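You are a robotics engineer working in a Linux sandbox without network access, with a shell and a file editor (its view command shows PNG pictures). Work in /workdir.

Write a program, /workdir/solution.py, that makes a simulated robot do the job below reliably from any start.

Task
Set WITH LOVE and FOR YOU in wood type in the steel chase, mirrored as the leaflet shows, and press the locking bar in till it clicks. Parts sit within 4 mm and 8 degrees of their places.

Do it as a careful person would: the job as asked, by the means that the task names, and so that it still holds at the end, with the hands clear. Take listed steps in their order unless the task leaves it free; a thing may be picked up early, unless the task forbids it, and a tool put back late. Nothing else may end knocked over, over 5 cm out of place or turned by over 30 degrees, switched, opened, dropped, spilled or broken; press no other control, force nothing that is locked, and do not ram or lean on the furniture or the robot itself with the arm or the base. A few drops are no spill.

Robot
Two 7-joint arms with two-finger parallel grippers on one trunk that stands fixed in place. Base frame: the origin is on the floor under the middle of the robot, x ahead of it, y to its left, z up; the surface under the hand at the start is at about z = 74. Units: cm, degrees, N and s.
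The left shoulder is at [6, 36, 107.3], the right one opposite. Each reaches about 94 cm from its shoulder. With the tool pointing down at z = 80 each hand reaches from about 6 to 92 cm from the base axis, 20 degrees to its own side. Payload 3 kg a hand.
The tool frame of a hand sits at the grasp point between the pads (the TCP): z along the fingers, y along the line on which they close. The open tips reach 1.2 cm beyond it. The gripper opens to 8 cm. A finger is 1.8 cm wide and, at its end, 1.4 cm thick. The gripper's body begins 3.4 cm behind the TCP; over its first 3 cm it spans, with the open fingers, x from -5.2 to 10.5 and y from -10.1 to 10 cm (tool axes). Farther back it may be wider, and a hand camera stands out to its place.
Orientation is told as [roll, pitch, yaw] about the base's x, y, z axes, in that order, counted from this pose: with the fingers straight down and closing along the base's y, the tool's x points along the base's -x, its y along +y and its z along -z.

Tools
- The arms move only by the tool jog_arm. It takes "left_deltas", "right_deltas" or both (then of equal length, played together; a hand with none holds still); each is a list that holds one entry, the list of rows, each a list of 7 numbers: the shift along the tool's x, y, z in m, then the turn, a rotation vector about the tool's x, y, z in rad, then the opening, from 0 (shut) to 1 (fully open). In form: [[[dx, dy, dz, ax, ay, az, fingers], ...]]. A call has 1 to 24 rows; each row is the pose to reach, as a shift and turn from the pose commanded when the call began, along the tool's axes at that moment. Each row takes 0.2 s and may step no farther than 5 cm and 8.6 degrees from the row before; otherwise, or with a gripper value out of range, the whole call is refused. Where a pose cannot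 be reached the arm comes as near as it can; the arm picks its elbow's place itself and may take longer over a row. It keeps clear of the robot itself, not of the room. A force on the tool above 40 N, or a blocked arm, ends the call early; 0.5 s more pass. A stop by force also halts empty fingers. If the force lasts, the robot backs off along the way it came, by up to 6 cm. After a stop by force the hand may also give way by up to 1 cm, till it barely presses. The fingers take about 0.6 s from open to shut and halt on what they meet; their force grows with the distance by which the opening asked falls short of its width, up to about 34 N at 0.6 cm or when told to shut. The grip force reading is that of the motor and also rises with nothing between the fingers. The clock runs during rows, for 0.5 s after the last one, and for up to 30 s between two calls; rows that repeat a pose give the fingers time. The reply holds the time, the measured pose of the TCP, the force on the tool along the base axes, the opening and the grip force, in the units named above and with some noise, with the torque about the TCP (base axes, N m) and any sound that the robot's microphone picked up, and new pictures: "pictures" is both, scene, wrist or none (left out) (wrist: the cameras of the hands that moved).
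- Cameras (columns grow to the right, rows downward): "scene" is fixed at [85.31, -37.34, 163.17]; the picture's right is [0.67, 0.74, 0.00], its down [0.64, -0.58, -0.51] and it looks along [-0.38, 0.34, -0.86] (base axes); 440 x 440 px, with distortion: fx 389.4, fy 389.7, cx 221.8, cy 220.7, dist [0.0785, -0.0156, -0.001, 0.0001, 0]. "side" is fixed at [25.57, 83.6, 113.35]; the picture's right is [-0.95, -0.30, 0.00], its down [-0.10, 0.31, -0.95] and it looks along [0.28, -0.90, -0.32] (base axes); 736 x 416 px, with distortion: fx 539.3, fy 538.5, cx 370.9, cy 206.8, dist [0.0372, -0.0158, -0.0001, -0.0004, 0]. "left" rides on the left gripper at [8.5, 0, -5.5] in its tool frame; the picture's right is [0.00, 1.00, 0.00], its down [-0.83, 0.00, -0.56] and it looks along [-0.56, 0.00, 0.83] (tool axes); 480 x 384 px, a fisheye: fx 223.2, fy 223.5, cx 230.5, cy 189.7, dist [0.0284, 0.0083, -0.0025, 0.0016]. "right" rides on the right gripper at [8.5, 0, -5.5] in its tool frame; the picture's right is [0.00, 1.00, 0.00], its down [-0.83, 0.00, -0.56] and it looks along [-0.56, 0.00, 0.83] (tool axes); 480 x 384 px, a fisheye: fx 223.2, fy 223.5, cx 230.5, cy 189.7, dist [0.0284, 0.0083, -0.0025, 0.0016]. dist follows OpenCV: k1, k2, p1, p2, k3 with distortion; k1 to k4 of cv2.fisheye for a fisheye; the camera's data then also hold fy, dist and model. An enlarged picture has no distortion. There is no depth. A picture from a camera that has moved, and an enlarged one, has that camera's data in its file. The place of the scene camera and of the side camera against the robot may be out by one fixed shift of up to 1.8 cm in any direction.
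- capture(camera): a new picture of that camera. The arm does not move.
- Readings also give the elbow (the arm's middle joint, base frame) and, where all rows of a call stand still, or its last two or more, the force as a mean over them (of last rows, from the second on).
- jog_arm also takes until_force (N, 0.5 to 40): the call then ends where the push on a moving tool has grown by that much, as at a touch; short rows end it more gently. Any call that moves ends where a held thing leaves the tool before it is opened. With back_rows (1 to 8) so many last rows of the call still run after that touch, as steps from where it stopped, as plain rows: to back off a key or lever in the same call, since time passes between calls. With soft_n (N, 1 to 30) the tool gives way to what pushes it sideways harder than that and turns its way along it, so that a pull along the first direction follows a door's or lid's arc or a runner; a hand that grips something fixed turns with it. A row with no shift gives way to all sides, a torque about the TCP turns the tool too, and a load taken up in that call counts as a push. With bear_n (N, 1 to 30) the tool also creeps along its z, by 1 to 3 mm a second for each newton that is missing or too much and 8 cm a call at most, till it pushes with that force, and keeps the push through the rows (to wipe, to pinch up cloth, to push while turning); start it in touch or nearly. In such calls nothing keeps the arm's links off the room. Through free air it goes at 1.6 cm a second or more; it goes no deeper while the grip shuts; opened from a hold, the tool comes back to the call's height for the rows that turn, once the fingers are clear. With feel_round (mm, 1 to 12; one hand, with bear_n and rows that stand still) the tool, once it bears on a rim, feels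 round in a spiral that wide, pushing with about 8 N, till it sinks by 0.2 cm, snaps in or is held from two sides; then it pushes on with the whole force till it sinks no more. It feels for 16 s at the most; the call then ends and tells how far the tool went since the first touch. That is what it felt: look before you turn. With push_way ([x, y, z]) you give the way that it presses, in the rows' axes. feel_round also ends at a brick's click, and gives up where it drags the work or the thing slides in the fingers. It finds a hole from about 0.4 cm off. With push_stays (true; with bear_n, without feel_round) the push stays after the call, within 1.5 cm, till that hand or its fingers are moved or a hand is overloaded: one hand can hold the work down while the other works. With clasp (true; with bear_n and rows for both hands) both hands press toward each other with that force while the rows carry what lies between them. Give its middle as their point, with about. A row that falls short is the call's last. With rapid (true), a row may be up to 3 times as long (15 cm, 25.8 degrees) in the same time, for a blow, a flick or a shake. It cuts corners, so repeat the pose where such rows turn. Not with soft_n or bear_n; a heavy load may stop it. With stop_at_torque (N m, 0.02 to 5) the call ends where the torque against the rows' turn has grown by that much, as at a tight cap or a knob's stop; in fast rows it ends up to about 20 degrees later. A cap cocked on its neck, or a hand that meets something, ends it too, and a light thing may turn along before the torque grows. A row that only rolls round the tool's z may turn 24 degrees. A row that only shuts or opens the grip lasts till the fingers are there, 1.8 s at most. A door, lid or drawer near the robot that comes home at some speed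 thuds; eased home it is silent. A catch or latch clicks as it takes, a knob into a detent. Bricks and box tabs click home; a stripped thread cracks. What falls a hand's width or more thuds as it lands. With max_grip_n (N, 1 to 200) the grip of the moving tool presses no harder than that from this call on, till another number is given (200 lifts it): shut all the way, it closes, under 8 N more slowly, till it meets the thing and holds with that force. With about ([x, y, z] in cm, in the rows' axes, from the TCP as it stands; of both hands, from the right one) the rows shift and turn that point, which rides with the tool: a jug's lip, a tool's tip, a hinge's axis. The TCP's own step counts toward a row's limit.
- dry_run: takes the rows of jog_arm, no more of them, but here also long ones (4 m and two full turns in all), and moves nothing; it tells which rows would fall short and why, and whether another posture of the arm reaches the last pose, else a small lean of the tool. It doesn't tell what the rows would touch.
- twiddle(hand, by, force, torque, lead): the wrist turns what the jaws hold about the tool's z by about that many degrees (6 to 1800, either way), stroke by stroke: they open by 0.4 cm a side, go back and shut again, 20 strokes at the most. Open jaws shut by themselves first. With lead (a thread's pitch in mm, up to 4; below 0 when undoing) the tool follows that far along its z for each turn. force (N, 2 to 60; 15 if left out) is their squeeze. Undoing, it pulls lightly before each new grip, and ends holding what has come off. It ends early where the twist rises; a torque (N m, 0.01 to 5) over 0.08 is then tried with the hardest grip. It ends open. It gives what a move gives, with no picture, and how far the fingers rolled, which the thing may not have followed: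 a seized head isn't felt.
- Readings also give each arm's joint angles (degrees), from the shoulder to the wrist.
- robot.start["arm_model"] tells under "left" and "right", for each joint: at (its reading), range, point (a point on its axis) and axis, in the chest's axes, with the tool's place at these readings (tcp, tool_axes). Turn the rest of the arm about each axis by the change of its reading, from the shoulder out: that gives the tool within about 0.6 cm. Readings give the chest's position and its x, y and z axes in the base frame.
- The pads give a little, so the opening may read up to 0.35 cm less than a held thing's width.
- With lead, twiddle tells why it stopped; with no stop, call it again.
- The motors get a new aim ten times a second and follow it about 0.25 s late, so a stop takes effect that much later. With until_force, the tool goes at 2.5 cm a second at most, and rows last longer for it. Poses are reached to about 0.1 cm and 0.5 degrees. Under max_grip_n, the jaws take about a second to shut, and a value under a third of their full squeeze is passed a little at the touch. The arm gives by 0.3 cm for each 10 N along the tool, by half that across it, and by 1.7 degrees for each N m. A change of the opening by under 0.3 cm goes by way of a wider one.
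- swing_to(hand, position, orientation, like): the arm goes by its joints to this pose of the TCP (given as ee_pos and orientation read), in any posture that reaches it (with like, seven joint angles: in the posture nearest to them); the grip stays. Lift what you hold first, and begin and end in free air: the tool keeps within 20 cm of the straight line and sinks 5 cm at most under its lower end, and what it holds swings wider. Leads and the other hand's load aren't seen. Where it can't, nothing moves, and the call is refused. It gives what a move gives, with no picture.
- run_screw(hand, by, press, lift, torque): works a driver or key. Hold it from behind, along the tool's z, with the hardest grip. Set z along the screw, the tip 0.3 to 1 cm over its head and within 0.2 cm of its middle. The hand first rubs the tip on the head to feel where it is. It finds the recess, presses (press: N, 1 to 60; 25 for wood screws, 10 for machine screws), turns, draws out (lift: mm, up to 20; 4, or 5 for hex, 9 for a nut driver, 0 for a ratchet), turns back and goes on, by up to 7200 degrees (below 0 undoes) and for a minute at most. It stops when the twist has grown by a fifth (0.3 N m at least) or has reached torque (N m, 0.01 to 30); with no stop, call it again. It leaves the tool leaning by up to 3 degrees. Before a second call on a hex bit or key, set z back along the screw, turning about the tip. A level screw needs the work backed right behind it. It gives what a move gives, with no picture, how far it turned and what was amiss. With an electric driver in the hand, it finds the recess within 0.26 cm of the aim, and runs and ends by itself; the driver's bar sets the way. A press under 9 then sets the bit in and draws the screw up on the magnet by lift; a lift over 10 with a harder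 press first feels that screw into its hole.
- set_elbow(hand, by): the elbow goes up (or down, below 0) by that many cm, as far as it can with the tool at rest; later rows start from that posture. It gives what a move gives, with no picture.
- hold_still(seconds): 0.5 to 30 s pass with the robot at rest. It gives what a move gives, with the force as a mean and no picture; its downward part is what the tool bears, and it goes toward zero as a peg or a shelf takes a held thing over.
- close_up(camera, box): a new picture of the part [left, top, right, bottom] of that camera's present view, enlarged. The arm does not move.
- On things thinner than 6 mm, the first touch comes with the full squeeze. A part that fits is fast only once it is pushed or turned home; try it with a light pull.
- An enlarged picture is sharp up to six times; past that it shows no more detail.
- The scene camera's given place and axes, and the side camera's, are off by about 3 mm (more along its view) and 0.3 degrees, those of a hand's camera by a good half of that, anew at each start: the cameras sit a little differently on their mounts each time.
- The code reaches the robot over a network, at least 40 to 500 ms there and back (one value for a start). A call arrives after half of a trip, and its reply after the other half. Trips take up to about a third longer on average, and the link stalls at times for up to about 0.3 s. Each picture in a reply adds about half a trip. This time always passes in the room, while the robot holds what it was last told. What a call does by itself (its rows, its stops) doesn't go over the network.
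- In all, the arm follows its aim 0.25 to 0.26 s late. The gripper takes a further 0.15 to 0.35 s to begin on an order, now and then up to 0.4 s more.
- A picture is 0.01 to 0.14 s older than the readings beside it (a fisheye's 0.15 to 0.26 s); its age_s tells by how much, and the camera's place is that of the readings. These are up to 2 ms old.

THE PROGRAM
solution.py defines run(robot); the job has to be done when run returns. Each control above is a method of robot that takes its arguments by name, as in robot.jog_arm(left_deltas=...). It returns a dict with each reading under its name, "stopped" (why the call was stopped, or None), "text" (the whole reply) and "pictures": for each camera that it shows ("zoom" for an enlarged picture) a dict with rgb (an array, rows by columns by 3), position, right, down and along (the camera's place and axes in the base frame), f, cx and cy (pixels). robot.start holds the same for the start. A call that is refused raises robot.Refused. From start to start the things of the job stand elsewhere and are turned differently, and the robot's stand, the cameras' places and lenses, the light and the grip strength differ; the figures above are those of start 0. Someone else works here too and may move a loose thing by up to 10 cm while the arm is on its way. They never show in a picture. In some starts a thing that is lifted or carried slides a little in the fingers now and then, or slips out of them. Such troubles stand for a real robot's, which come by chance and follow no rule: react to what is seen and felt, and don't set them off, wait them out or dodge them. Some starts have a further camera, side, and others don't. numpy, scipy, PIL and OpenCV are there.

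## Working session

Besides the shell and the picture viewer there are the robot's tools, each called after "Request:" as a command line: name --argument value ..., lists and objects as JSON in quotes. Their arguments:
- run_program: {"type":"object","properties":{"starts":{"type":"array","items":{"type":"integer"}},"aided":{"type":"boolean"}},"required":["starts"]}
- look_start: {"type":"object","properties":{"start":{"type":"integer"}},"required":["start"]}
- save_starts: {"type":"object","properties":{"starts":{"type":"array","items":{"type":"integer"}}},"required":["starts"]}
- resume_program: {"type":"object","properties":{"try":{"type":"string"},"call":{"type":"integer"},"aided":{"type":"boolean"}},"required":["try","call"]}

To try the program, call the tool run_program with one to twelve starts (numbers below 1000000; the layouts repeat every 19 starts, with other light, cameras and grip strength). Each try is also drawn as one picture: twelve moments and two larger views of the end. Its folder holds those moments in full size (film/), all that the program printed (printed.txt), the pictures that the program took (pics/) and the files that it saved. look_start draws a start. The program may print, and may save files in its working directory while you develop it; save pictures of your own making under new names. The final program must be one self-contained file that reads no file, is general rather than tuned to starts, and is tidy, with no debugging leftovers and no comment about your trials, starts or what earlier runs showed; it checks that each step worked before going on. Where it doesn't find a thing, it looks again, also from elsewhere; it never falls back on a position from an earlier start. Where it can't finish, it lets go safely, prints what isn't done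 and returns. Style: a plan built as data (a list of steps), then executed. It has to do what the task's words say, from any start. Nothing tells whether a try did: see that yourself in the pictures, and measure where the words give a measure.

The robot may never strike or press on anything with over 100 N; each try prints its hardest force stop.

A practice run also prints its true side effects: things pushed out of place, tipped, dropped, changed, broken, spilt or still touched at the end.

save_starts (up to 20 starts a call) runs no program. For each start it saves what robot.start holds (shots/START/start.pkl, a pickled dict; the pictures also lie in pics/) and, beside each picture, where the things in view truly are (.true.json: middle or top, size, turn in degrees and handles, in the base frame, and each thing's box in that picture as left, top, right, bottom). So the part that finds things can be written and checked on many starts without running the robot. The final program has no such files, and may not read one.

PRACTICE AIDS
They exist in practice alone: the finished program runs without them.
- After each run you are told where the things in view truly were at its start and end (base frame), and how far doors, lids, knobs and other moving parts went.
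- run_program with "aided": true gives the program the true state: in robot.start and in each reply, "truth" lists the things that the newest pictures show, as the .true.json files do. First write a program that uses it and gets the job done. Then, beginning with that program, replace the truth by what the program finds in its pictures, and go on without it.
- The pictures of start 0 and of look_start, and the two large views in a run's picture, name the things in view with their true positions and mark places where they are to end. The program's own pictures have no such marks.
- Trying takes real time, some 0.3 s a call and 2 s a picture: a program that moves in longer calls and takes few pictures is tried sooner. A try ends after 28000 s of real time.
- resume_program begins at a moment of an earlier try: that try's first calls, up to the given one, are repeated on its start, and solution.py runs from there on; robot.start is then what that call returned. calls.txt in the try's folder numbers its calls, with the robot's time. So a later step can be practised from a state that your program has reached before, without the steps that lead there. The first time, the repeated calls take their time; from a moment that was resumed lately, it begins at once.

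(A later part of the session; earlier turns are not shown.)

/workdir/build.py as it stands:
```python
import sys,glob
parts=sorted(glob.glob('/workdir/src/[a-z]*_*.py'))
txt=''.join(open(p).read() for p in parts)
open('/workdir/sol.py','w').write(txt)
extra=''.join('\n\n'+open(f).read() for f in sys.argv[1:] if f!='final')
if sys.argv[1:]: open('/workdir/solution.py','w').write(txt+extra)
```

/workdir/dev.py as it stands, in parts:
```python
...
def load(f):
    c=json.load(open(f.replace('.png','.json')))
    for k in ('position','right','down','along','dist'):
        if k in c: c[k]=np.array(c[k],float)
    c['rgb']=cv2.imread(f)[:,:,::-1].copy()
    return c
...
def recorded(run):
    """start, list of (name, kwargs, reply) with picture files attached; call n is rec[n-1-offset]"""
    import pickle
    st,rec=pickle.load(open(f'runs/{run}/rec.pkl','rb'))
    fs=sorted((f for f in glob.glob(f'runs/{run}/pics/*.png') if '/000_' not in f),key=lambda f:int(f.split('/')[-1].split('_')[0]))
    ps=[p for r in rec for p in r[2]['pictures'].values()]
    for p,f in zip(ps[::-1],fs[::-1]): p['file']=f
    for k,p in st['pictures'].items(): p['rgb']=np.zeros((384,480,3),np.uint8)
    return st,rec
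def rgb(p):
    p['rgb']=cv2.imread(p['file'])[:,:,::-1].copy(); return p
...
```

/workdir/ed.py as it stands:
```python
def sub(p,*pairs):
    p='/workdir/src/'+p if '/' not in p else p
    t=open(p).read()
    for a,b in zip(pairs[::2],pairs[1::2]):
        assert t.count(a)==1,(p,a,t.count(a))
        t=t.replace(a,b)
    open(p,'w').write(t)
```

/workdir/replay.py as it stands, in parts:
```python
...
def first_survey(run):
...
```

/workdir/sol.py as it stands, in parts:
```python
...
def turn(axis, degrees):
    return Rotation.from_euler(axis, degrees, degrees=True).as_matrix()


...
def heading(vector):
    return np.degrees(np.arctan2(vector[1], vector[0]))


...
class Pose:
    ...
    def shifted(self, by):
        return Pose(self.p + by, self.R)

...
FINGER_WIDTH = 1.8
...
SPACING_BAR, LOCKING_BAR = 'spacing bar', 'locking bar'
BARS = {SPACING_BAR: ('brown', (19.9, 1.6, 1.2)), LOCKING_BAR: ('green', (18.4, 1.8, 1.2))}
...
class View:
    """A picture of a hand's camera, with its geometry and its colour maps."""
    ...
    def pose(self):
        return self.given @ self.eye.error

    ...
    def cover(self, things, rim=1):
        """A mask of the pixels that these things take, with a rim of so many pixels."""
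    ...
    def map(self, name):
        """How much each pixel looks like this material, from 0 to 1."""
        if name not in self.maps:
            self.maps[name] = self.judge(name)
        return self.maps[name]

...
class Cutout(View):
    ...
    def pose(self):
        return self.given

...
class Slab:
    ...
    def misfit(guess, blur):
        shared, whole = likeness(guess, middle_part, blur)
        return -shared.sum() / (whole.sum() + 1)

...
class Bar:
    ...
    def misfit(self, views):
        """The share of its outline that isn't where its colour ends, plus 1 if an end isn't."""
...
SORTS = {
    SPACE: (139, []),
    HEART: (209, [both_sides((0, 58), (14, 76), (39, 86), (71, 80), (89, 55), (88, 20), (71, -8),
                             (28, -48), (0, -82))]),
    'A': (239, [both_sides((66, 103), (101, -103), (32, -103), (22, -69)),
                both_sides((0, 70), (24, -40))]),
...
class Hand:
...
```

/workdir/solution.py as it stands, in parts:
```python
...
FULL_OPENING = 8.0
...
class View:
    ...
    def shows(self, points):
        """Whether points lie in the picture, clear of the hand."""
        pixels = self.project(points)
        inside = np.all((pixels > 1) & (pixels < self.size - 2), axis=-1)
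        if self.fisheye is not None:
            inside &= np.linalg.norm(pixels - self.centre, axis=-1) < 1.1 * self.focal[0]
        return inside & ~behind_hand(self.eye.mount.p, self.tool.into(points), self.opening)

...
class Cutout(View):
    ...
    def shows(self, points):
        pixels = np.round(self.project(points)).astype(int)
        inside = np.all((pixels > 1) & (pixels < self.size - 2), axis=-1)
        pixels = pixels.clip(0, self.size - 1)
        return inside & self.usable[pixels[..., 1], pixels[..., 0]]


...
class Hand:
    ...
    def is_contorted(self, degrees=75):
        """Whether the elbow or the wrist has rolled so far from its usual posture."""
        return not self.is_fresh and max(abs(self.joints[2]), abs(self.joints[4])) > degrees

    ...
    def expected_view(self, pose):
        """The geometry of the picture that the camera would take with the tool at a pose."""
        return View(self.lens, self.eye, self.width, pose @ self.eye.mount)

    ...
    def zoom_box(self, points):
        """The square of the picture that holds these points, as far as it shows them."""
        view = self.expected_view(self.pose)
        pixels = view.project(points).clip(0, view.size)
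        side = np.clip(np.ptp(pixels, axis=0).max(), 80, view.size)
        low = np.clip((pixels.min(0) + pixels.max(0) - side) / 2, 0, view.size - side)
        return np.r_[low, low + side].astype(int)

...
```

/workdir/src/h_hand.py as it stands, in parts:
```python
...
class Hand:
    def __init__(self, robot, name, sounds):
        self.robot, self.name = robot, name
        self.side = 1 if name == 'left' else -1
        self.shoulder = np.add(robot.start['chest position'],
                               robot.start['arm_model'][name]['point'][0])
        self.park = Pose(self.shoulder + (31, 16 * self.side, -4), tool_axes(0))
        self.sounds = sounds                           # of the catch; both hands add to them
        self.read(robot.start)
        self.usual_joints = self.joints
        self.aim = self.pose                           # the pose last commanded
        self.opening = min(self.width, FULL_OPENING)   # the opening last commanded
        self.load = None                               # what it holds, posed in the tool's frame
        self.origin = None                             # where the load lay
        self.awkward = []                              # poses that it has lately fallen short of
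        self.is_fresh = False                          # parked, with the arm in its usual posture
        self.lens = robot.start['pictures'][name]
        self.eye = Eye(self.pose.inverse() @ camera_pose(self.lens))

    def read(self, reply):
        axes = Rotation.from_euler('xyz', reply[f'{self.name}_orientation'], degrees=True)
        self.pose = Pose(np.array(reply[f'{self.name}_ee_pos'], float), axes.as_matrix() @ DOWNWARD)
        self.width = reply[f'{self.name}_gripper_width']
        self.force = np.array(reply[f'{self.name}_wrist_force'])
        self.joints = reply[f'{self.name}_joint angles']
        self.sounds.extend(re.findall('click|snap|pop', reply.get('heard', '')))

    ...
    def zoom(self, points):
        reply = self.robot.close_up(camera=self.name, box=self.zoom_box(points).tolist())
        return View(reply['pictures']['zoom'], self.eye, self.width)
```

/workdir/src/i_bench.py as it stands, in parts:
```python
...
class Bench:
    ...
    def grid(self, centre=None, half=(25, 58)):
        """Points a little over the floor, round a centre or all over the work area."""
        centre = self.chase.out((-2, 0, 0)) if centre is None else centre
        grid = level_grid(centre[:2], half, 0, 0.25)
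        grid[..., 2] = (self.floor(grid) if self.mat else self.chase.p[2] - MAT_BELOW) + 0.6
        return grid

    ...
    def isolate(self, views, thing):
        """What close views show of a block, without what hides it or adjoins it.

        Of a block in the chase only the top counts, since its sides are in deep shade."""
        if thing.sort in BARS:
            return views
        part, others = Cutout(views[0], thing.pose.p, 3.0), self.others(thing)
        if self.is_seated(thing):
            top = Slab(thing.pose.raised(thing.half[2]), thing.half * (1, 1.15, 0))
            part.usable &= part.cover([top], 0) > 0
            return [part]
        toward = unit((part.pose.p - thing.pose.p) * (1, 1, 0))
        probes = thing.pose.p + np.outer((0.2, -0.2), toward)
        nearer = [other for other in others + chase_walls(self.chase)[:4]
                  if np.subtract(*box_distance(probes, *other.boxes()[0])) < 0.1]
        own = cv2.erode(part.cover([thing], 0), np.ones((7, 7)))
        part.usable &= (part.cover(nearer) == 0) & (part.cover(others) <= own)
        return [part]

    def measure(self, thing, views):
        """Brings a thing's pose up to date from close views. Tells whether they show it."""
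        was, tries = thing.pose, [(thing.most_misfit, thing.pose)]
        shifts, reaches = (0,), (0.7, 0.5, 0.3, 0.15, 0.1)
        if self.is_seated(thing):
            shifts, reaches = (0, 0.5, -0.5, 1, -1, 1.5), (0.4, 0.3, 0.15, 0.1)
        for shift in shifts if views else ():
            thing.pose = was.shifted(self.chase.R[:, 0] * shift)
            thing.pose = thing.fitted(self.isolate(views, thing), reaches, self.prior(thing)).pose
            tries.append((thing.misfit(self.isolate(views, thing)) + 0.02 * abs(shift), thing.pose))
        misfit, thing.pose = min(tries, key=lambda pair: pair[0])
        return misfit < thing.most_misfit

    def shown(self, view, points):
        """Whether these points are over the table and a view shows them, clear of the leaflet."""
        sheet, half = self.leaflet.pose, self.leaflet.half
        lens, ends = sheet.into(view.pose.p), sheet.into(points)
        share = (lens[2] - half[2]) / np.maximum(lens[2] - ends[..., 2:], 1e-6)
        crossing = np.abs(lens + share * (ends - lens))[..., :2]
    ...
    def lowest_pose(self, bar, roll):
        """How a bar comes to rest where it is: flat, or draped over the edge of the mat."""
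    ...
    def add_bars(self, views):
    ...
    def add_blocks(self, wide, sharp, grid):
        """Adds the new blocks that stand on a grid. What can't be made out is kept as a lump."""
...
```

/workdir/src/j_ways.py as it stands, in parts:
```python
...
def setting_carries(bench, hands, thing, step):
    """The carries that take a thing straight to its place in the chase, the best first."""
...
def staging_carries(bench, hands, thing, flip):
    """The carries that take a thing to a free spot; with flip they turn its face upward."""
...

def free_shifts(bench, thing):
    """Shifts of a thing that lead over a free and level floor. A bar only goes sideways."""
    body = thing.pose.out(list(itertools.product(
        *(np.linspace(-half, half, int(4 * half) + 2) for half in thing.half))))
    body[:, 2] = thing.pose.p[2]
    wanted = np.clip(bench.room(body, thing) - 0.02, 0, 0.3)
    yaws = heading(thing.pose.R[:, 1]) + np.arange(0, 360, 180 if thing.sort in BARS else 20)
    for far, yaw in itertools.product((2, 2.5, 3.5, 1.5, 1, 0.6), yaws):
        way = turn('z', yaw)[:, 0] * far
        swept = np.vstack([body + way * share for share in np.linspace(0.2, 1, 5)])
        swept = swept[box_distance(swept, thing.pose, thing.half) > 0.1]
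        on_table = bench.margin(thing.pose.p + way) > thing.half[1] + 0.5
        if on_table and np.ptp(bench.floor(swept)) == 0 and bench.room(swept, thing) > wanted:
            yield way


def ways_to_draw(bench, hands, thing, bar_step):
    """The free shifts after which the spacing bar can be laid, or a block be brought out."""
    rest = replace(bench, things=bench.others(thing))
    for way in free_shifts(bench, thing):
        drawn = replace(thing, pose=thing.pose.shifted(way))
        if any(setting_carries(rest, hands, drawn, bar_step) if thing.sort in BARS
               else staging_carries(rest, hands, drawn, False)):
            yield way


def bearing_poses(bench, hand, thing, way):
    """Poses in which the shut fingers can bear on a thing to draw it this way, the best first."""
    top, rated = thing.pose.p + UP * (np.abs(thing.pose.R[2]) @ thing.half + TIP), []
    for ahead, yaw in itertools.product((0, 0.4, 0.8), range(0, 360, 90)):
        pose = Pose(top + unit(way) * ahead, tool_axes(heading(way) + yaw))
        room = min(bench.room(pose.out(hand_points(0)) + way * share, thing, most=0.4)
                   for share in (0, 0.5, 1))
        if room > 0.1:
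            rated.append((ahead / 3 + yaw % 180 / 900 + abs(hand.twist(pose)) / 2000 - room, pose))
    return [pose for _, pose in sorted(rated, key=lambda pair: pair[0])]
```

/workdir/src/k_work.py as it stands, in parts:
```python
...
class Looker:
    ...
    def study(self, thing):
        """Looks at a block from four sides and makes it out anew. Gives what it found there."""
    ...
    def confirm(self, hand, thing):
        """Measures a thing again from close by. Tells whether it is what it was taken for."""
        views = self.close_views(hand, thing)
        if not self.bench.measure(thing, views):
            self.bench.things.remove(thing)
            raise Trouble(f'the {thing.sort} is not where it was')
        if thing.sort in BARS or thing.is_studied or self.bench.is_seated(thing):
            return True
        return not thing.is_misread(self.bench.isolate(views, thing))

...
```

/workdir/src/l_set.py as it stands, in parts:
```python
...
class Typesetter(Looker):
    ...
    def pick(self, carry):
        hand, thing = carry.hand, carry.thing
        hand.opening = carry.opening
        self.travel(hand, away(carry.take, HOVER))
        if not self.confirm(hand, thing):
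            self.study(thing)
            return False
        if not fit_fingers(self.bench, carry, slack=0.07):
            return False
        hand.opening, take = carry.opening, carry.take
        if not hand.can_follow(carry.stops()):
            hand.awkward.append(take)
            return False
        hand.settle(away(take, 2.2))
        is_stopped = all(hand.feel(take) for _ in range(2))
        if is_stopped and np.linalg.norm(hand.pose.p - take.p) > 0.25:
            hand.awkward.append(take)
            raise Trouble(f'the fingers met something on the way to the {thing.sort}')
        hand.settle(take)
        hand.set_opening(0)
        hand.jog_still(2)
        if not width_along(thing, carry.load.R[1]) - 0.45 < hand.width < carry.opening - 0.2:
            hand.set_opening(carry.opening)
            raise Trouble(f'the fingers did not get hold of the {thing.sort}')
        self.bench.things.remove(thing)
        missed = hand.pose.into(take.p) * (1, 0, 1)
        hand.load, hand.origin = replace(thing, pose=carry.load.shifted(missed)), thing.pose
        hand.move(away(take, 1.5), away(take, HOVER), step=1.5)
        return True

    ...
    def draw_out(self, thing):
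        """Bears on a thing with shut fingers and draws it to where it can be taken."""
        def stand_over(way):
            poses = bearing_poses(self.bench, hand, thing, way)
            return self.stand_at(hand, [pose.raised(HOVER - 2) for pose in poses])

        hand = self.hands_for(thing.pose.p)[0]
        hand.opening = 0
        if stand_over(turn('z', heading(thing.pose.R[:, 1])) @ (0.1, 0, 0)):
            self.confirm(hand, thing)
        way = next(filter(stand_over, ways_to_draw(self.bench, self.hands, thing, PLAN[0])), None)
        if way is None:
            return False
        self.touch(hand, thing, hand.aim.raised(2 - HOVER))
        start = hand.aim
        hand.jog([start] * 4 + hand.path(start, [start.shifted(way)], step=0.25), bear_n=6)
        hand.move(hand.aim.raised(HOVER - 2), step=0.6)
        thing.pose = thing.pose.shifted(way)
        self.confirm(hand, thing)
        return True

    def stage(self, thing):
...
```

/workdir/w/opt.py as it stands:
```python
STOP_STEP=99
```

View /workdir/w/a.png

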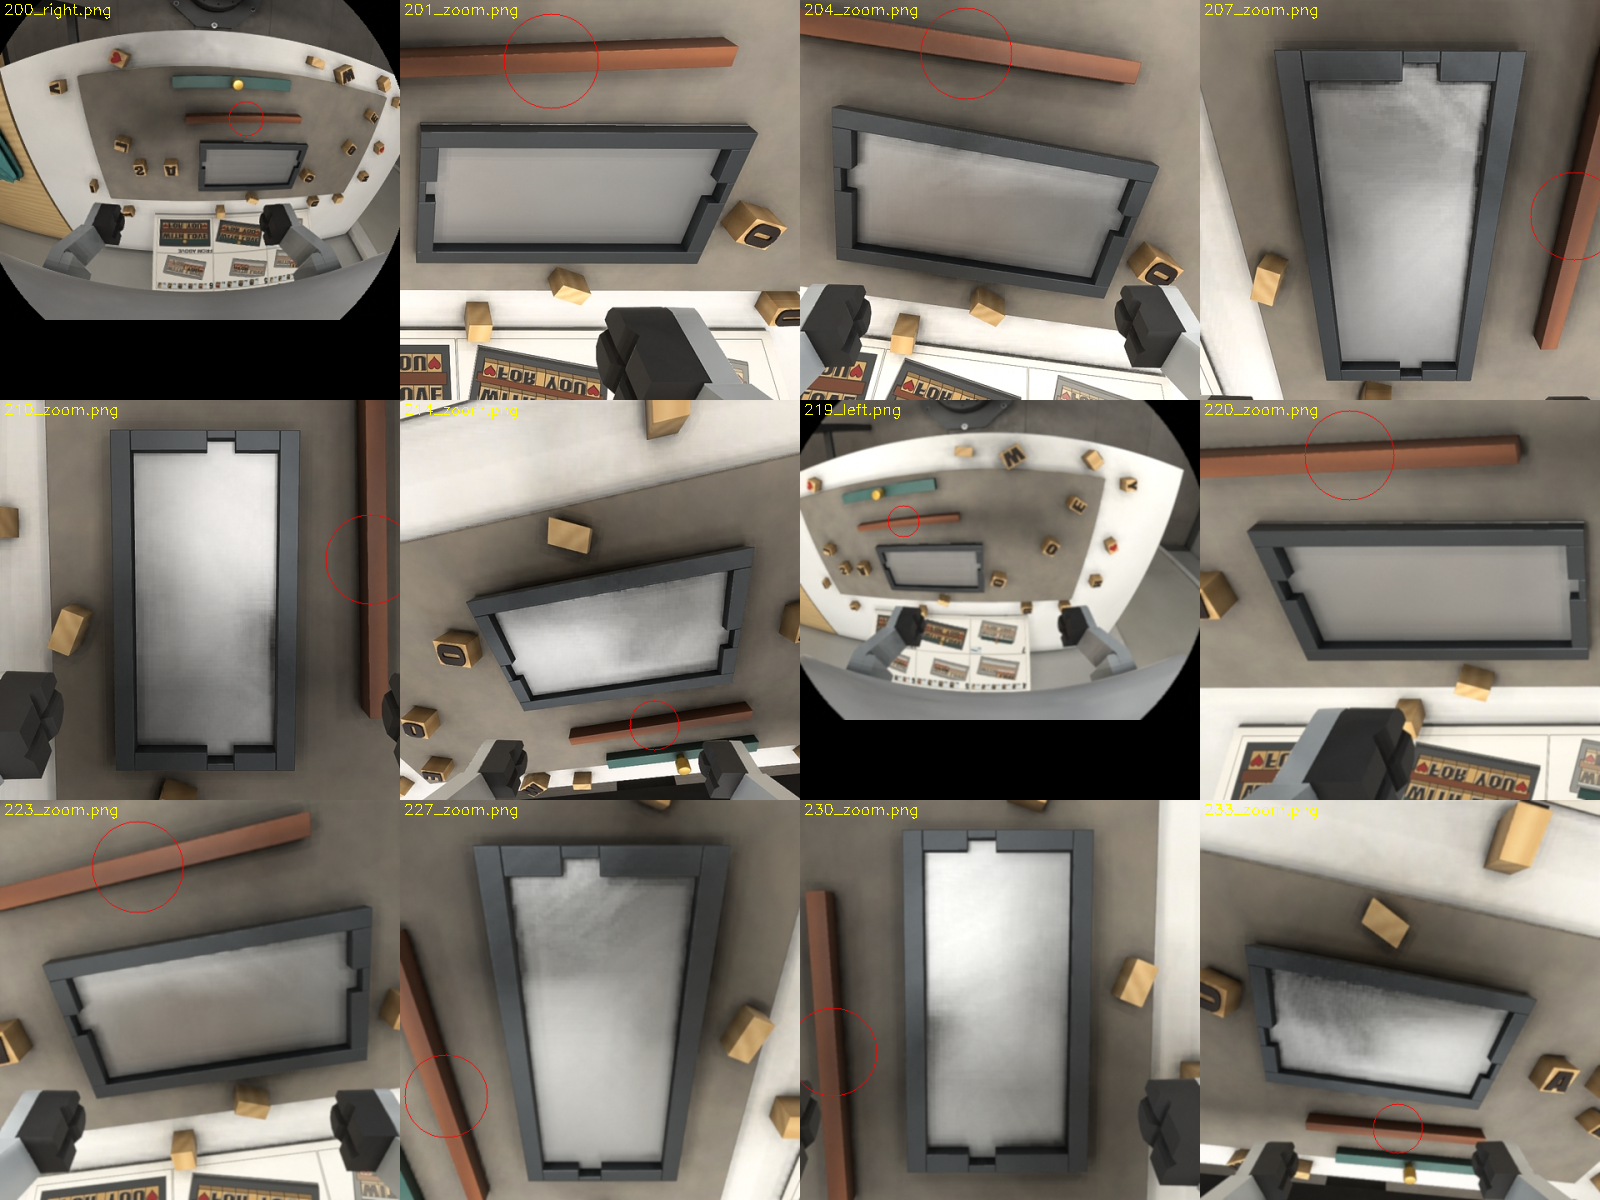

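```bash
cd /workdir; cat > t97.py <<'EOF'
from dev import *
run=sys.argv[1]; P=np.array(eval(sys.argv[2]),float)
fs=sorted((f for f in glob.glob(f'runs/{run}/pics/*zoom.png')),key=lambda f:int(f.split('/')[-1].split('_')[0]))
ims=[];ns=[]
for f in fs:
    c=json.load(open(f.replace('.png','.json'))); d=P-c['position']
    if np.linalg.norm(np.cross(d,c['along']))>1.5 or np.linalg.norm(d)>27: continue
    im=cv2.imread(f); H,W=im.shape[:2]; s=260; k=s/max(H,W); im=cv2.resize(im,None,fx=k,fy=k,interpolation=cv2.INTER_AREA); o=np.zeros((s,s,3),np.uint8); o[:im.shape[0],:im.shape[1]]=im; n=f.split('/')[-1].split('_')[0]; cv2.putText(o,n,(3,14),0,0.5,(0,0,255),1); ims.append(o); ns.append(n)
print(*ns); ims=ims[:15]
while len(ims)%5: ims.append(ims[0]*0)
cv2.imwrite('w/a.png',np.vstack([np.hstack(ims[i:i+5]) for i in range(0,len(ims),5)]))
EOF
python3 t97.py 036_start426 65.4,11.4,75.1; sed -n 1,60p src/h_hand.py; grep -n "RESUME\|resume\|def run" -A3 dbg.py | head -50; sed -n 183,200p runs/036_start428/calls.txt | cut -c1-150
```

```text
444


# ---------------------------------------------------------------- a hand

class OutOfReach(Trouble):
    """An arm fell short of a pose."""


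@functools.cache
def hand_points(opening):
    """Points on the outside of the fingers and, with some margin, of the rest of the hand."""
    points = []
    for side, up in itertools.product((1, -1), (0, 0.5, 1.0, 1.6, 2.4, 3.4, 4.6)):
        half, thickness = FINGER_WIDTH / 2 + 0.04 * up, FINGER_THICKNESS + 0.1 + 0.25 * up
        points += [(half * a, side * (opening / 2 + thickness * b), TIP - up)
                   for a, b in itertools.product(np.linspace(-1, 1, 5), np.linspace(0, 1, 4))
                   if up == 0 or abs(a) == 1 or b in (0, 1)]
    palm = [(3.6, -9.5), (3.6, -7.5), (3.6, -5.5), (3.2, -4.3), (2.5, -3.1), (0.8, -3.1),
            (-0.8, -3.1), (-2.5, -3.1), (-3.5, -4.3), (-4.5, -5.3), (-5.4, -6.3), (-5.7, -7.8),
            (-5.8, -9.5)]
    points += [(x, y, z) for x, z in palm for y in np.linspace(-10.6, 10.6, 15)]
    points += itertools.product((5.5, 7.2, 8.9, 10.3), (-2.6, -0.9, 0.9, 2.6), (-4.4, -7.5))
    points += [(6 * np.cos(a), 6 * np.sin(a), z) for z in (-11.5, -13.5, -16, -20, -25, -30)
               for a in np.linspace(0, 2 * np.pi, 20, endpoint=False)]
    return np.array(points, float)


class Hand:
    def __init__(self, robot, name, sounds):
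        self.robot, self.name = robot, name
        self.side = 1 if name == 'left' else -1
        self.shoulder = np.add(robot.start['chest position'],
                               robot.start['arm_model'][name]['point'][0])
        self.park = Pose(self.shoulder + (31, 16 * self.side, -4), tool_axes(0))
        self.sounds = sounds                           # of the catch; both hands add to them
        self.read(robot.start)
        self.usual_joints = self.joints
        self.aim = self.pose                           # the pose last commanded
        self.opening = min(self.width, FULL_OPENING)   # the opening last commanded
        self.load = None                               # what it holds, posed in the tool's frame
        self.origin = None                             # where the load lay
        self.awkward = []                              # poses that it has lately fallen short of
        self.is_fresh = False                          # parked, with the arm in its usual posture
        self.lens = robot.start['pictures'][name]
        self.eye = Eye(self.pose.inverse() @ camera_pose(self.lens))

    def read(self, reply):
        axes = Rotation.from_euler('xyz', reply[f'{self.name}_orientation'], degrees=True)
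        self.pose = Pose(np.array(reply[f'{self.name}_ee_pos'], float), axes.as_matrix() @ DOWNWARD)
        self.width = reply[f'{self.name}_gripper_width']
        self.force = np.array(reply[f'{self.name}_wrist_force'])
        self.joints = reply[f'{self.name}_joint angles']
        self.sounds.extend(re.findall('click|snap|pop', reply.get('heard', '')))

    def held(self):
        """The load, posed in the room."""
        return replace(self.load, pose=self.pose @ self.load.pose)

    def easy_yaw(self, point):
        """The yaw at which the wrist's last joint is in the middle of its range."""
133:STOP_STEP, RESUME_STATE, DROPS, FILM, RANDOM_DROPS, LOCK_DROP = 99, None, {}, (), None, False
134-def _film(name):
135-    f = getattr(Hand, name)
136-    def g(self, *a, **k):
--
150:    if RESUME_STATE:
151:        st = _pk.loads(_zl.decompress(_b64.b64decode(RESUME_STATE))); self.bench = _rich(st['bench']); _S['n'] = st['n']
152-        for h, d in zip(self.hands, _rich(st['hands'])): h.__dict__.update(d)
153-        skip = [1]
154-        self.take_stock = lambda: skip.pop() if skip else Typesetter.take_stock(self)
--
157:def run(robot):
158-    t0 = _tm.process_time()
159-    try: _run(_Proxy(robot))
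160-    except Exception: LOG(_tb.format_exc()); print(_tb.format_exc()[-700:])
183 275.9 s jog_arm
184 276.2 s close_up
185 281.3 s jog_arm
186 282.6 s jog_arm
187 283.0 s dry_run
188 286.1 s jog_arm
189 286.5 s capture
190 287.1 s close_up
191 287.6 s dry_run
192 289.7 s jog_arm
193 290.1 s close_up
194 290.6 s dry_run
195 293.7 s jog_arm
196 294.1 s close_up
197 294.6 s dry_run
198 296.6 s jog_arm
199 296.9 s close_up
200 297.5 s dry_run
```

View /workdir/w/a.png

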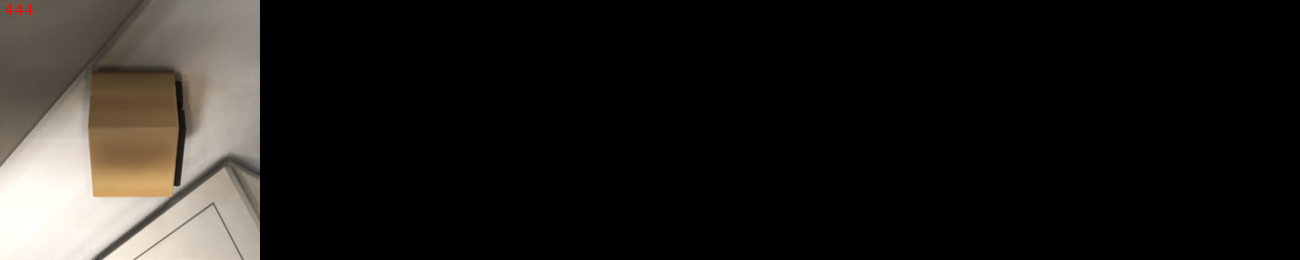

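```bash
cd /workdir; cat > t98.py <<'EOF'
"""the last pictures before each taking of stock"""
from dev import *
import re
run=sys.argv[1]; K=int(sys.argv[2])
fs=sorted((f for f in glob.glob(f'runs/{run}/pics/*.png') if '/000_' not in f),key=lambda f:int(f.split('/')[-1].split('_')[0]))
s=''.join(f.split('_')[-1][0] for f in fs); cols=[]
for m in list(re.finditer('rz{5}lz{5}',s))[1:7]:
    col=[]
    for f in fs[m.start()-K:m.start()]:
        c=load(f); P=c['position']+c['along']*(76-c['position'][2])/c['along'][2]
        im=cv2.imread(f); H,W=im.shape[:2]; S=240; k=S/max(H,W); im=cv2.resize(im,None,fx=k,fy=k,interpolation=cv2.INTER_AREA); o=np.zeros((S,S,3),np.uint8); o[:im.shape[0],:im.shape[1]]=im
        cv2.putText(o,f.split('/')[-1].split('_')[0]+' %.0f %.0f'%tuple(P[:2]),(3,14),0,0.5,(0,255,255),1); col.append(o)
    cols.append(np.vstack(col))
cv2.imwrite('w/a.png',np.hstack(cols))
EOF
python3 t98.py 036_start426 3
```

```text
(no output)
```

View /workdir/w/a.png

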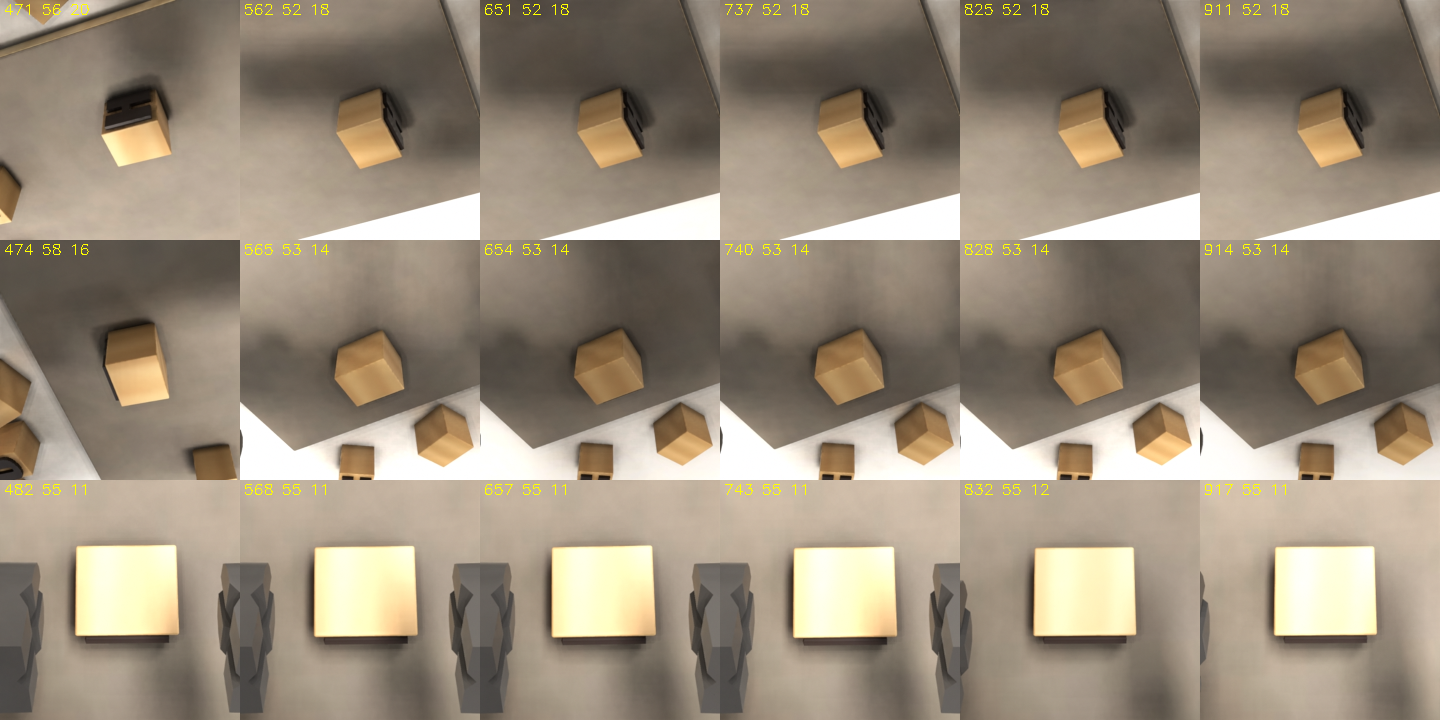

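```bash
cd /workdir; grep -n "awkward" -B1 -A2 src/h_hand.py | sed -n 5,60p; grep -n "awkward" src/l_set.py; cat > w/e.py <<'EOF'
from ed import sub
sub('i_bench.py', '''        part.usable &= (part.cover(nearer) == 0) & (part.cover(others) <= own)
''', '''        part.usable &= (part.cover(nearer) == 0) & (part.cover(others) <= own)
        glare = part.rgb[..., 1] > 245
        if np.mean(glare > part.cover([thing, *others], 9)) < 0.02:  # it isn't the ground's
            part.maps['wood'] = np.maximum(part.map('wood'), glare)
''', '''        misfit, thing.pose = min(tries, key=lambda pair: pair[0])
        return misfit < thing.most_misfit
''', '''        misfit, thing.pose = min(tries, key=lambda pair: pair[0])
        return misfit < thing.most_misfit

    def measure_on_edge(self, bar, views):
        """Tells whether close views show the spacing bar standing on its narrow side."""
        bar.pose = self.lowest_pose(bar, 90)
        return self.measure(bar, views)
''')
sub('k_work.py', '''        if not self.bench.measure(thing, views):
            self.bench.things.remove(thing)
''', '''        if not self.bench.measure(thing, views):
            if thing.sort == SPACING_BAR and self.bench.measure_on_edge(thing, views):
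                return False
            self.bench.things.remove(thing)
            hand.awkward.append(hand.aim)  # if it is there after all, another view may show it
''')
sub('l_set.py', '''            self.study(thing)
            return False
        if not fit_fingers''', '''            if thing.sort in SORTS:
                self.study(thing)
            return False
        if not fit_fingers''', '''        """Bears on a thing with shut fingers and draws it to where it can be taken."""
''', '''        """Bears on a thing with shut fingers and draws it to where it can be taken.

        A spacing bar that stands on edge is borne on at its brink, so that it tips over flat."""
''', '''        thing.pose = thing.pose.shifted(way)
        self.confirm(hand, thing)
        return True
''', '''        if is_on_edge(thing):
            self.bench.things.remove(thing)  # the next survey finds it
        else:
            thing.pose = thing.pose.shifted(way)
            self.confirm(hand, thing)
        return True
''')
sub('j_ways.py', '''def free_shifts(bench, thing):
''', '''def is_on_edge(thing):
    return thing.sort == SPACING_BAR and not thing.upright


def free_shifts(bench, thing):
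''', '''    for far, yaw in itertools.product((2, 2.5, 3.5, 1.5, 1, 0.6), yaws):
''', '''    lengths = (2,) if is_on_edge(thing) else (2, 2.5, 3.5, 1.5, 1, 0.6)
    for far, yaw in itertools.product(lengths, yaws):
''', '''        if any(setting_carries(rest, hands, drawn, bar_step) if thing.sort in BARS
               else staging_carries(rest, hands, drawn, False)):
            yield way
''', '''        carries = (setting_carries(rest, hands, drawn, bar_step) if thing.sort in BARS
                   else staging_carries(rest, hands, drawn, False))
        if is_on_edge(thing) or any(carries):
            yield way
''', '''    for ahead, yaw in itertools.product((0, 0.4, 0.8), range(0, 360, 90)):
''', '''    aheads = (FINGER_WIDTH / 2,) if is_on_edge(thing) else (0, 0.4, 0.8)
    for ahead, yaw in itertools.product(aheads, range(0, 360, 90)):
''')
EOF
PYTHONPATH=. python3 w/e.py; python3 build.py; cat > t99.py <<'EOF'
from replay import *
# 428: the bar on edge
run='036_start428'; b,wide,sharp=first_survey(run); E={('left' if 'left' in v.file else 'right'):v.eye for v in wide}
L=lambda n,h,o=8.0: View(load(glob.glob(f'runs/{run}/pics/{n}_*.png')[0]),E[h],o)
b.things=[t for t in b.things if t.sort!=SPACING_BAR]
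b.add_bars([L(n,'left') for n in (238,243,247)]+[L(n,'right') for n in (252,255,259)]); bar=b.things[-1]; print(bar.pose.p); p0=bar.pose
for h in E:
    V=[L(n,h,3.2) for n in (262,263,264)]; bar.pose=p0
    print(h,b.measure(bar,V),b.measure_on_edge(bar,V),bar.pose.p,bar.misfit(V),[w for w in free_shifts(b,bar)])
# 426: the gleaming H
run='036_start426'; b,wide,sharp=first_survey(run); E={('left' if 'left' in v.file else 'right'):v.eye for v in wide}
fs=sorted(int(f.split('/')[-1].split('_')[0]) for f in glob.glob(f'runs/{run}/pics/*zoom.png')); st=[n for n in fs if n<=565][-4:]
for h in E:
    V=[L(n,h) for n in st]; k=len(b.things); b.add_blocks(V,V,b.grid(np.array([54,15,76]),(5,5)))
    for t in b.things[k:]:
        p0=t.pose; print(h,t.sort,p0.p)
        for n in (568,657,743,832,917):
            t.pose=p0; ok=b.measure(t,[L(n,h,3.8)]); print('  ',n,ok,t.pose.p-p0.p,t.misfit(b.isolate([L(n,h,3.8)],t)))
    b.things=b.things[:k]
EOF
OMP_NUM_THREADS=1 python3 t99.py; ls runs/036_start430/pics | grep png | sort -n | sed 's/.png//; s/.*_zoom/z/; s/.*_left/L/; s/.*_right/R/' | tr -d '\n' | python3 -c "
import sys,re; print(re.sub('z+',lambda m:str(len(m[0])),sys.stdin.read()))"
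```

```text
--
69-        known_bad = any(np.linalg.norm(pose.p - bad.p) < HOVER + 1
70:                        and angle_between(pose.R, bad.R) < 20 for bad in self.awkward)
71-        return abs(self.twist(pose)) < 155 and REACH[0] < stretch < REACH[1] and not known_bad
72-
--
124-            if short:
125:                self.awkward.append(poses[-1])
126-                raise OutOfReach(f'the {self.name} arm does not reach where it was sent')
127-            if reply['stopped']:
135:            hand.awkward.append(take)
140:            hand.awkward.append(take)
364:            hand.awkward.clear()
[42.98 -2.41 75.5 ]
left False True [42.97 -2.76 75.7 ] 0.06666666666666665 [array([-0.09,  2.  ,  0.  ]), array([ 0.09, -2.  ,  0.  ])]
right False True [43.   -2.44 75.7 ] 0.050000000000000044 [array([-0.1,  2. ,  0. ]), array([ 0.1, -2. ,  0. ])]
left H [54.94 16.62 75.99]
   568 True [-0.05 -0.03  0.  ] 0.01875633660020277
   657 True [-0.07 -0.05  0.  ] 0.01520013511231211
   743 True [-0.05 -0.04  0.  ] 0.02288791652642208
   832 True [-0.05 -0.03  0.  ] 0.018209408194233688
   917 True [-0.04 -0.05  0.  ] 0.031020680453635756
right H [54.93 16.63 75.99]
   568 True [-0.1  -0.13  0.  ] 0.019740172093807996
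   657 True [-0.13 -0.15  0.  ] 0.01400607492406345
   743 True [-0.12 -0.12  0.  ] 0.023865546218487396
   832 True [-0.12 -0.12  0.  ] 0.016737109044801354
   917 True [-0.09 -0.13  0.  ] 0.021512605042016807
LR000_scene000_sideRRR5L5L5L6L5R5R4R27R5L5LLLRRR10L3L3R14L8R8R3L9R15L14R24R3L3L3R3L3L1LLLRRR25L3R43
```

```bash
cd /workdir; cat > w/e.py <<'EOF'
from ed import sub
sub('j_ways.py', '''def free_shifts(bench, thing):
''', '''def crosswise(thing):
    """The heading across a bar, or from the foot of a block to its head."""
    return heading(thing.pose.R[:, 2 if is_on_edge(thing) else 1])


def free_shifts(bench, thing):
''', '''heading(thing.pose.R[:, 1]) + np.arange''', '''crosswise(thing) + np.arange''')
sub('l_set.py', '''turn('z', heading(thing.pose.R[:, 1])) @ (0.1, 0, 0)''', '''turn('z', crosswise(thing)) @ (0.1, 0, 0)''')
EOF
PYTHONPATH=. python3 w/e.py; echo STOP_STEP=1 > w/opt.py; python3 build.py; python3 build.py dbg.py w/opt.py; grep -n "STOP_STEP" -B1 -A1 dbg.py | tail -n 4; sed -n 352,372p src/l_set.py
```

```text
--
132-Typesetter.bring_over = _bring
133:STOP_STEP, RESUME_STATE, DROPS, FILM, RANDOM_DROPS, LOCK_DROP = 99, None, {}, (), None, False
134-def _film(name):
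        for _ in range(2):
            if not self.has_clicked():
                print(f'The catch does not hold the {bar.sort}; it is pressed in again.')
                self.press_on_knob(hand, bar)
        self.proofread()
        if not self.has_clicked():
            raise Trouble(f'the {bar.sort} has not clicked home')

    def carry_out(self, step):
        self.begun.append(step)
        if step.sort == LOCKING_BAR:
            self.sounds.clear()
            self.inspect_form()
            if self.open_steps() != [step]:
                raise Trouble('a block has come out of its place')
        actions = {SPACING_BAR: self.lay_spacing_bar, LOCKING_BAR: self.lock}
        actions.get(step.sort, self.set_block)(step, self.fetch(step))
        for hand in self.hands:
            hand.awkward.clear()

    def put_aside(self, hand):
```

Request:
run_program --starts '[428]'

```text
start 428: the program ran to its end; ended at 275 s after 185 calls; force stops 0; side effects: none; picture: runs/037_start428/film.png
truly, at the start (base frame, cm): spacing bar middle [44.5, -2.2, 75.5], turned 93.0 degrees; letter w block middle [33.3, 15.6, 75.2], turned -57.0 degrees; letter i block middle [59.2, -33.6, 75.2], turned -99.0 degrees; letter t block middle [67.3, -26.7, 75.2], turned 7.0 degrees; letter h block middle [57.2, 35.9, 75.2], turned 2.0 degrees; space block middle [32.5, 8.7, 75.0], turned 172.0 degrees; letter l block middle [47.8, -23.5, 76.1], turned 161.0 degrees; letter o block middle [55.3, 13.8, 76.1], turned -18.0 degrees; letter v block middle [36.6, -34.7, 75.2], turned -5.0 degrees; letter e block middle [40.0, 26.1, 76.1], turned -24.0 degrees; heart block middle [33.4, -22.2, 75.2], turned 149.0 degrees; letter f block middle [66.7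, -4.5, 75.3], turned 89.0 degrees; letter o block middle [32.6, 28.3, 75.1], turned -165.0 degrees; letter r block middle [65.0, 30.0, 75.0], turned -175.0 degrees; space block middle [61.6, 2.0, 75.9], turned 157.0 degrees; letter y block middle [35.5, 36.4, 75.2], turned 14.0 degrees
truly, at the end (base frame, cm): spacing bar middle [52.4, 0.6, 75.8], turned 90.0 degrees; letter w block middle [33.3, 15.6, 75.2], turned -57.0 degrees; letter i block middle [59.2, -33.6, 75.2], turned -99.0 degrees; letter t block middle [67.3, -26.7, 75.2], turned 7.0 degrees; letter h block middle [57.2, 35.9, 75.2], turned 2.0 degrees; space block middle [32.5, 8.7, 75.0], turned 172.0 degrees; letter l block middle [47.8, -23.5, 76.1], turned 161.0 degrees; letter o block middle [55.3, 13.8, 76.1], turned -18.0 degrees; letter v block middle [36.6, -34.7, 75.2], turned -5.0 degrees; letter e block middle [40.0, 26.1, 76.1], turned -24.0 degrees; heart block middle [33.4, -22.2, 75.2], turned 149.0 degrees; letter f block middle [66.7, -4.5, 75.3], turned 89.0 degrees; letter o block middle [32.6, 28.3, 75.1], turned -165.0 degrees; letter r block middle [65.0, 30.0, 75.0], turned -175.0 degrees; space block middle [61.6, 2.0, 75.9], turned 157.0 degrees; letter y block middle [35.5, 36.4, 75.2], turned 14.0 degrees
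Trouble: dev stop.
Not in place: W, I, T, H, space, L, O, V, E, heart, F, O, R, space, Y, O, U, heart, locking bar.
```

```bash
cd /workdir; python3 - <<'EOF'
import pickle
d=pickle.load(open('shots/10/start.pkl','rb'))
J={h:list(map(float,d[h+'_joint angles'])) for h in ('left','right')}
open('w/opt.py','w').write(f'''STOP_STEP=1
_hi=Hand.__init__
def _hi2(self,*a):
    _hi(self,*a); self.usual_joints={J}[self.name]
Hand.__init__=_hi2
''')
EOF
python3 build.py dbg.py w/opt.py
```

```text
(no output)
```

Request:
resume_program --try "036_start428" --call 188

```text
start 428: the program ran to its end; ended at 286 s after 0 calls; force stops 0; side effects: none; picture: runs/038_start428/film.png
truly, at the start (base frame, cm): spacing bar middle [44.5, -2.2, 75.5], turned 93.0 degrees; letter w block middle [33.3, 15.6, 75.2], turned -57.0 degrees; letter i block middle [59.2, -33.6, 75.2], turned -99.0 degrees; letter t block middle [67.3, -26.7, 75.2], turned 7.0 degrees; letter h block middle [57.2, 35.9, 75.2], turned 2.0 degrees; space block middle [32.5, 8.7, 75.0], turned 172.0 degrees; letter l block middle [47.8, -23.5, 76.1], turned 161.0 degrees; letter o block middle [55.3, 13.8, 76.1], turned -18.0 degrees; letter v block middle [36.6, -34.7, 75.2], turned -5.0 degrees; letter e block middle [40.0, 26.1, 76.1], turned -24.0 degrees; heart block middle [33.4, -22.2, 75.2], turned 149.0 degrees; letter f block middle [66.7, -4.5, 75.3], turned 89.0 degrees; letter o block middle [32.6, 28.3, 75.1], turned -165.0 degrees; letter r block middle [65.0, 30.0, 75.0], turned -175.0 degrees; space block middle [61.6, 2.0, 75.9], turned 157.0 degrees; letter y block middle [35.5, 36.4, 75.2], turned 14.0 degrees
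truly, at the end (base frame, cm): spacing bar middle [43.0, -2.5, 75.7], turned 92.0 degrees; letter w block middle [33.3, 15.6, 75.2], turned -57.0 degrees; letter i block middle [59.2, -33.6, 75.2], turned -99.0 degrees; letter t block middle [67.3, -26.7, 75.2], turned 7.0 degrees; letter h block middle [57.2, 35.9, 75.2], turned 2.0 degrees; space block middle [32.5, 8.7, 75.0], turned 172.0 degrees; letter l block middle [47.8, -23.5, 76.1], turned 161.0 degrees; letter o block middle [55.3, 13.8, 76.1], turned -18.0 degrees; letter v block middle [36.6, -34.7, 75.2], turned -5.0 degrees; letter e block middle [40.0, 26.1, 76.1], turned -24.0 degrees; heart block middle [33.4, -22.2, 75.2], turned 149.0 degrees; letter f block middle [66.7, -4.5, 75.3], turned 89.0 degrees; letter o block middle [32.6, 28.3, 75.1], turned -165.0 degrees; letter r block middle [65.0, 30.0, 75.0], turned -175.0 degrees; space block middle [61.6, 2.0, 75.9], turned 157.0 degrees; letter y block middle [35.5, 36.4, 75.2], turned 14.0 degrees
t
    _f(self, robot); _S['setter'] = self
    ~~^^^^^^^^^^^^^
  File "solution.py", line 1948, in __init__
    super().__init__(robot)
    ~~~~~~~~~~~~~~~~^^^^^^^
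  File "solution.py", line 1604, in __init__
    self.hands = [Hand(robot, name, self.sounds) for name in ('left', 'right')]
                  ~~~~^^^^^^^^^^^^^^^^^^^^^^^^^^
  File "solution.py", line 2517, in _hi2
    _hi(self,*a); self.usual_joints={'left': [4.4, -19.4, 5.9, 146.4, 2.4, 52.9, 8.4], 'right': [21.4, -8.5, 5.8, 127.9, 1.0, 60.6, 26.7]}[self.name]
    ~~~^^^^^^^^^
  File "solution.py", line 1017, in __init__
    self.lens = robot.start['pictures'][name]
                ~~~~~~~~~~~~~~~~~~~~~~~^^^^^^
KeyError: 'left'
```

```bash
cd /workdir; python3 - <<'EOF'
import pickle,numpy as np
st,rec=pickle.load(open('runs/037_start428/rec.pkl','rb'))
def plain(o):
    if isinstance(o,dict): return {k:plain(v) for k,v in o.items() if k not in('rgb','text')}
    if isinstance(o,(np.ndarray,np.generic)): return o.tolist()
    if isinstance(o,(list,tuple)): return [plain(v) for v in o]
    return o
open('w/opt.py','w').write(f'''STOP_STEP=1
_ST={plain(st)!r}
_hi=Hand.__init__
def _hi2(self,robot,*a):
    _hi(self,type('R',(),dict(start=_ST)),*a); self.robot=robot; self.read(robot.start); self.aim=self.pose; self.opening=min(self.width,FULL_OPENING)
Hand.__init__=_hi2
''')
EOF
python3 build.py dbg.py w/opt.py; python3 -c "
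import solution as s
h=s.Hand(type('R',(),dict(start=s._ST)),'left',[]); print(h.eye.mount.p)"
```

```text
[ 8.5   0.   -5.53]
```

Request:
resume_program --try "036_start428" --call 188

```text
start 428: the program ran to its end; ended at 306 s after 9 calls; force stops 0; side effects: none; picture: runs/039_start428/film.png
truly, at the start (base frame, cm): spacing bar middle [44.5, -2.2, 75.5], turned 93.0 degrees; letter w block middle [33.3, 15.6, 75.2], turned -57.0 degrees; letter i block middle [59.2, -33.6, 75.2], turned -99.0 degrees; letter t block middle [67.3, -26.7, 75.2], turned 7.0 degrees; letter h block middle [57.2, 35.9, 75.2], turned 2.0 degrees; space block middle [32.5, 8.7, 75.0], turned 172.0 degrees; letter l block middle [47.8, -23.5, 76.1], turned 161.0 degrees; letter o block middle [55.3, 13.8, 76.1], turned -18.0 degrees; letter v block middle [36.6, -34.7, 75.2], turned -5.0 degrees; letter e block middle [40.0, 26.1, 76.1], turned -24.0 degrees; heart block middle [33.4, -22.2, 75.2], turned 149.0 degrees; letter f block middle [66.7, -4.5, 75.3], turned 89.0 degrees; letter o block middle [32.6, 28.3, 75.1], turned -165.0 degrees; letter r block middle [65.0, 30.0, 75.0], turned -175.0 degrees; space block middle [61.6, 2.0, 75.9], turned 157.0 degrees; letter y block middle [35.5, 36.4, 75.2], turned 14.0 degrees
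truly, at the end (base frame, cm): spacing bar middle [43.0, -2.5, 75.7], turned 92.0 degrees; letter w block middle [33.3, 15.6, 75.2], turned -57.0 degrees; letter i block middle [59.2, -33.6, 75.2], turned -99.0 degrees; letter t block middle [67.3, -26.7, 75.2], turned 7.0 degrees; letter h block middle [57.2, 35.9, 75.2], turned 2.0 degrees; space block middle [32.5, 8.7, 75.0], turned 172.0 degrees; letter l block middle [47.8, -23.5, 76.1], turned 161.0 degrees; letter o block middle [55.3, 13.8, 76.1], turned -18.0 degrees; letter v block middle [36.6, -34.7, 75.2], turned -5.0 degrees; letter e block middle [40.0, 26.1, 76.1], turned -24.0 degrees; heart block middle [33.4, -22.2, 75.2], turned 149.0 degrees; letter f block middle [66.7, -4.5, 75.3], turned 89.0 degrees; letter o block middle [32.6, 28.3, 75.1], turned -165.0 degrees; letter r block middle [65.0, 30.0, 75.0], turned -175.0 degrees; space block middle [61.6, 2.0, 75.9], turned 157.0 degrees; letter y block middle [35.5, 36.4, 75.2], turned 14.0 degrees
olution.py", line 1737, in chase_views
    views.append(hand.zoom(bench.chase.out(corners)))
                 ~~~~~~~~~^^^^^^^^^^^^^^^^^^^^^^^^^^
  File "solution.py", line 1167, in zoom
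    reply = self.robot.close_up(camera=self.name, box=self.zoom_box(points).tolist())
                                                      ~~~~~~~~~~~~~^^^^^^^^
  File "solution.py", line 1160, in zoom_box
    view = self.expected_view(self.pose)
  File "solution.py", line 1152, in expected_view
    return View(self.lens, self.eye, self.width, pose @ self.eye.mount)
  File "solution.py", line 197, in __init__
    self.rgb = np.asarray(picture['rgb'])
                          ~~~~~~~^^^^^^^
KeyError: 'rgb'
```

```bash
cd /workdir; echo "for _p in _ST['pictures'].values(): _p['rgb']=np.zeros((384,480,3),np.uint8)" >> w/opt.py; python3 build.py dbg.py w/opt.py; python3 -c "
import solution as s, numpy as np
h=s.Hand(type('R',(),dict(start=s._ST)),'left',[]); P=np.array([[55,30,76.],[58,33,76]]); print(h.zoom_box(P),h.expected_view(h.pose).shows(P),h.is_contorted())"
```

```text
[172  54 252 134] [ True  True] False
```

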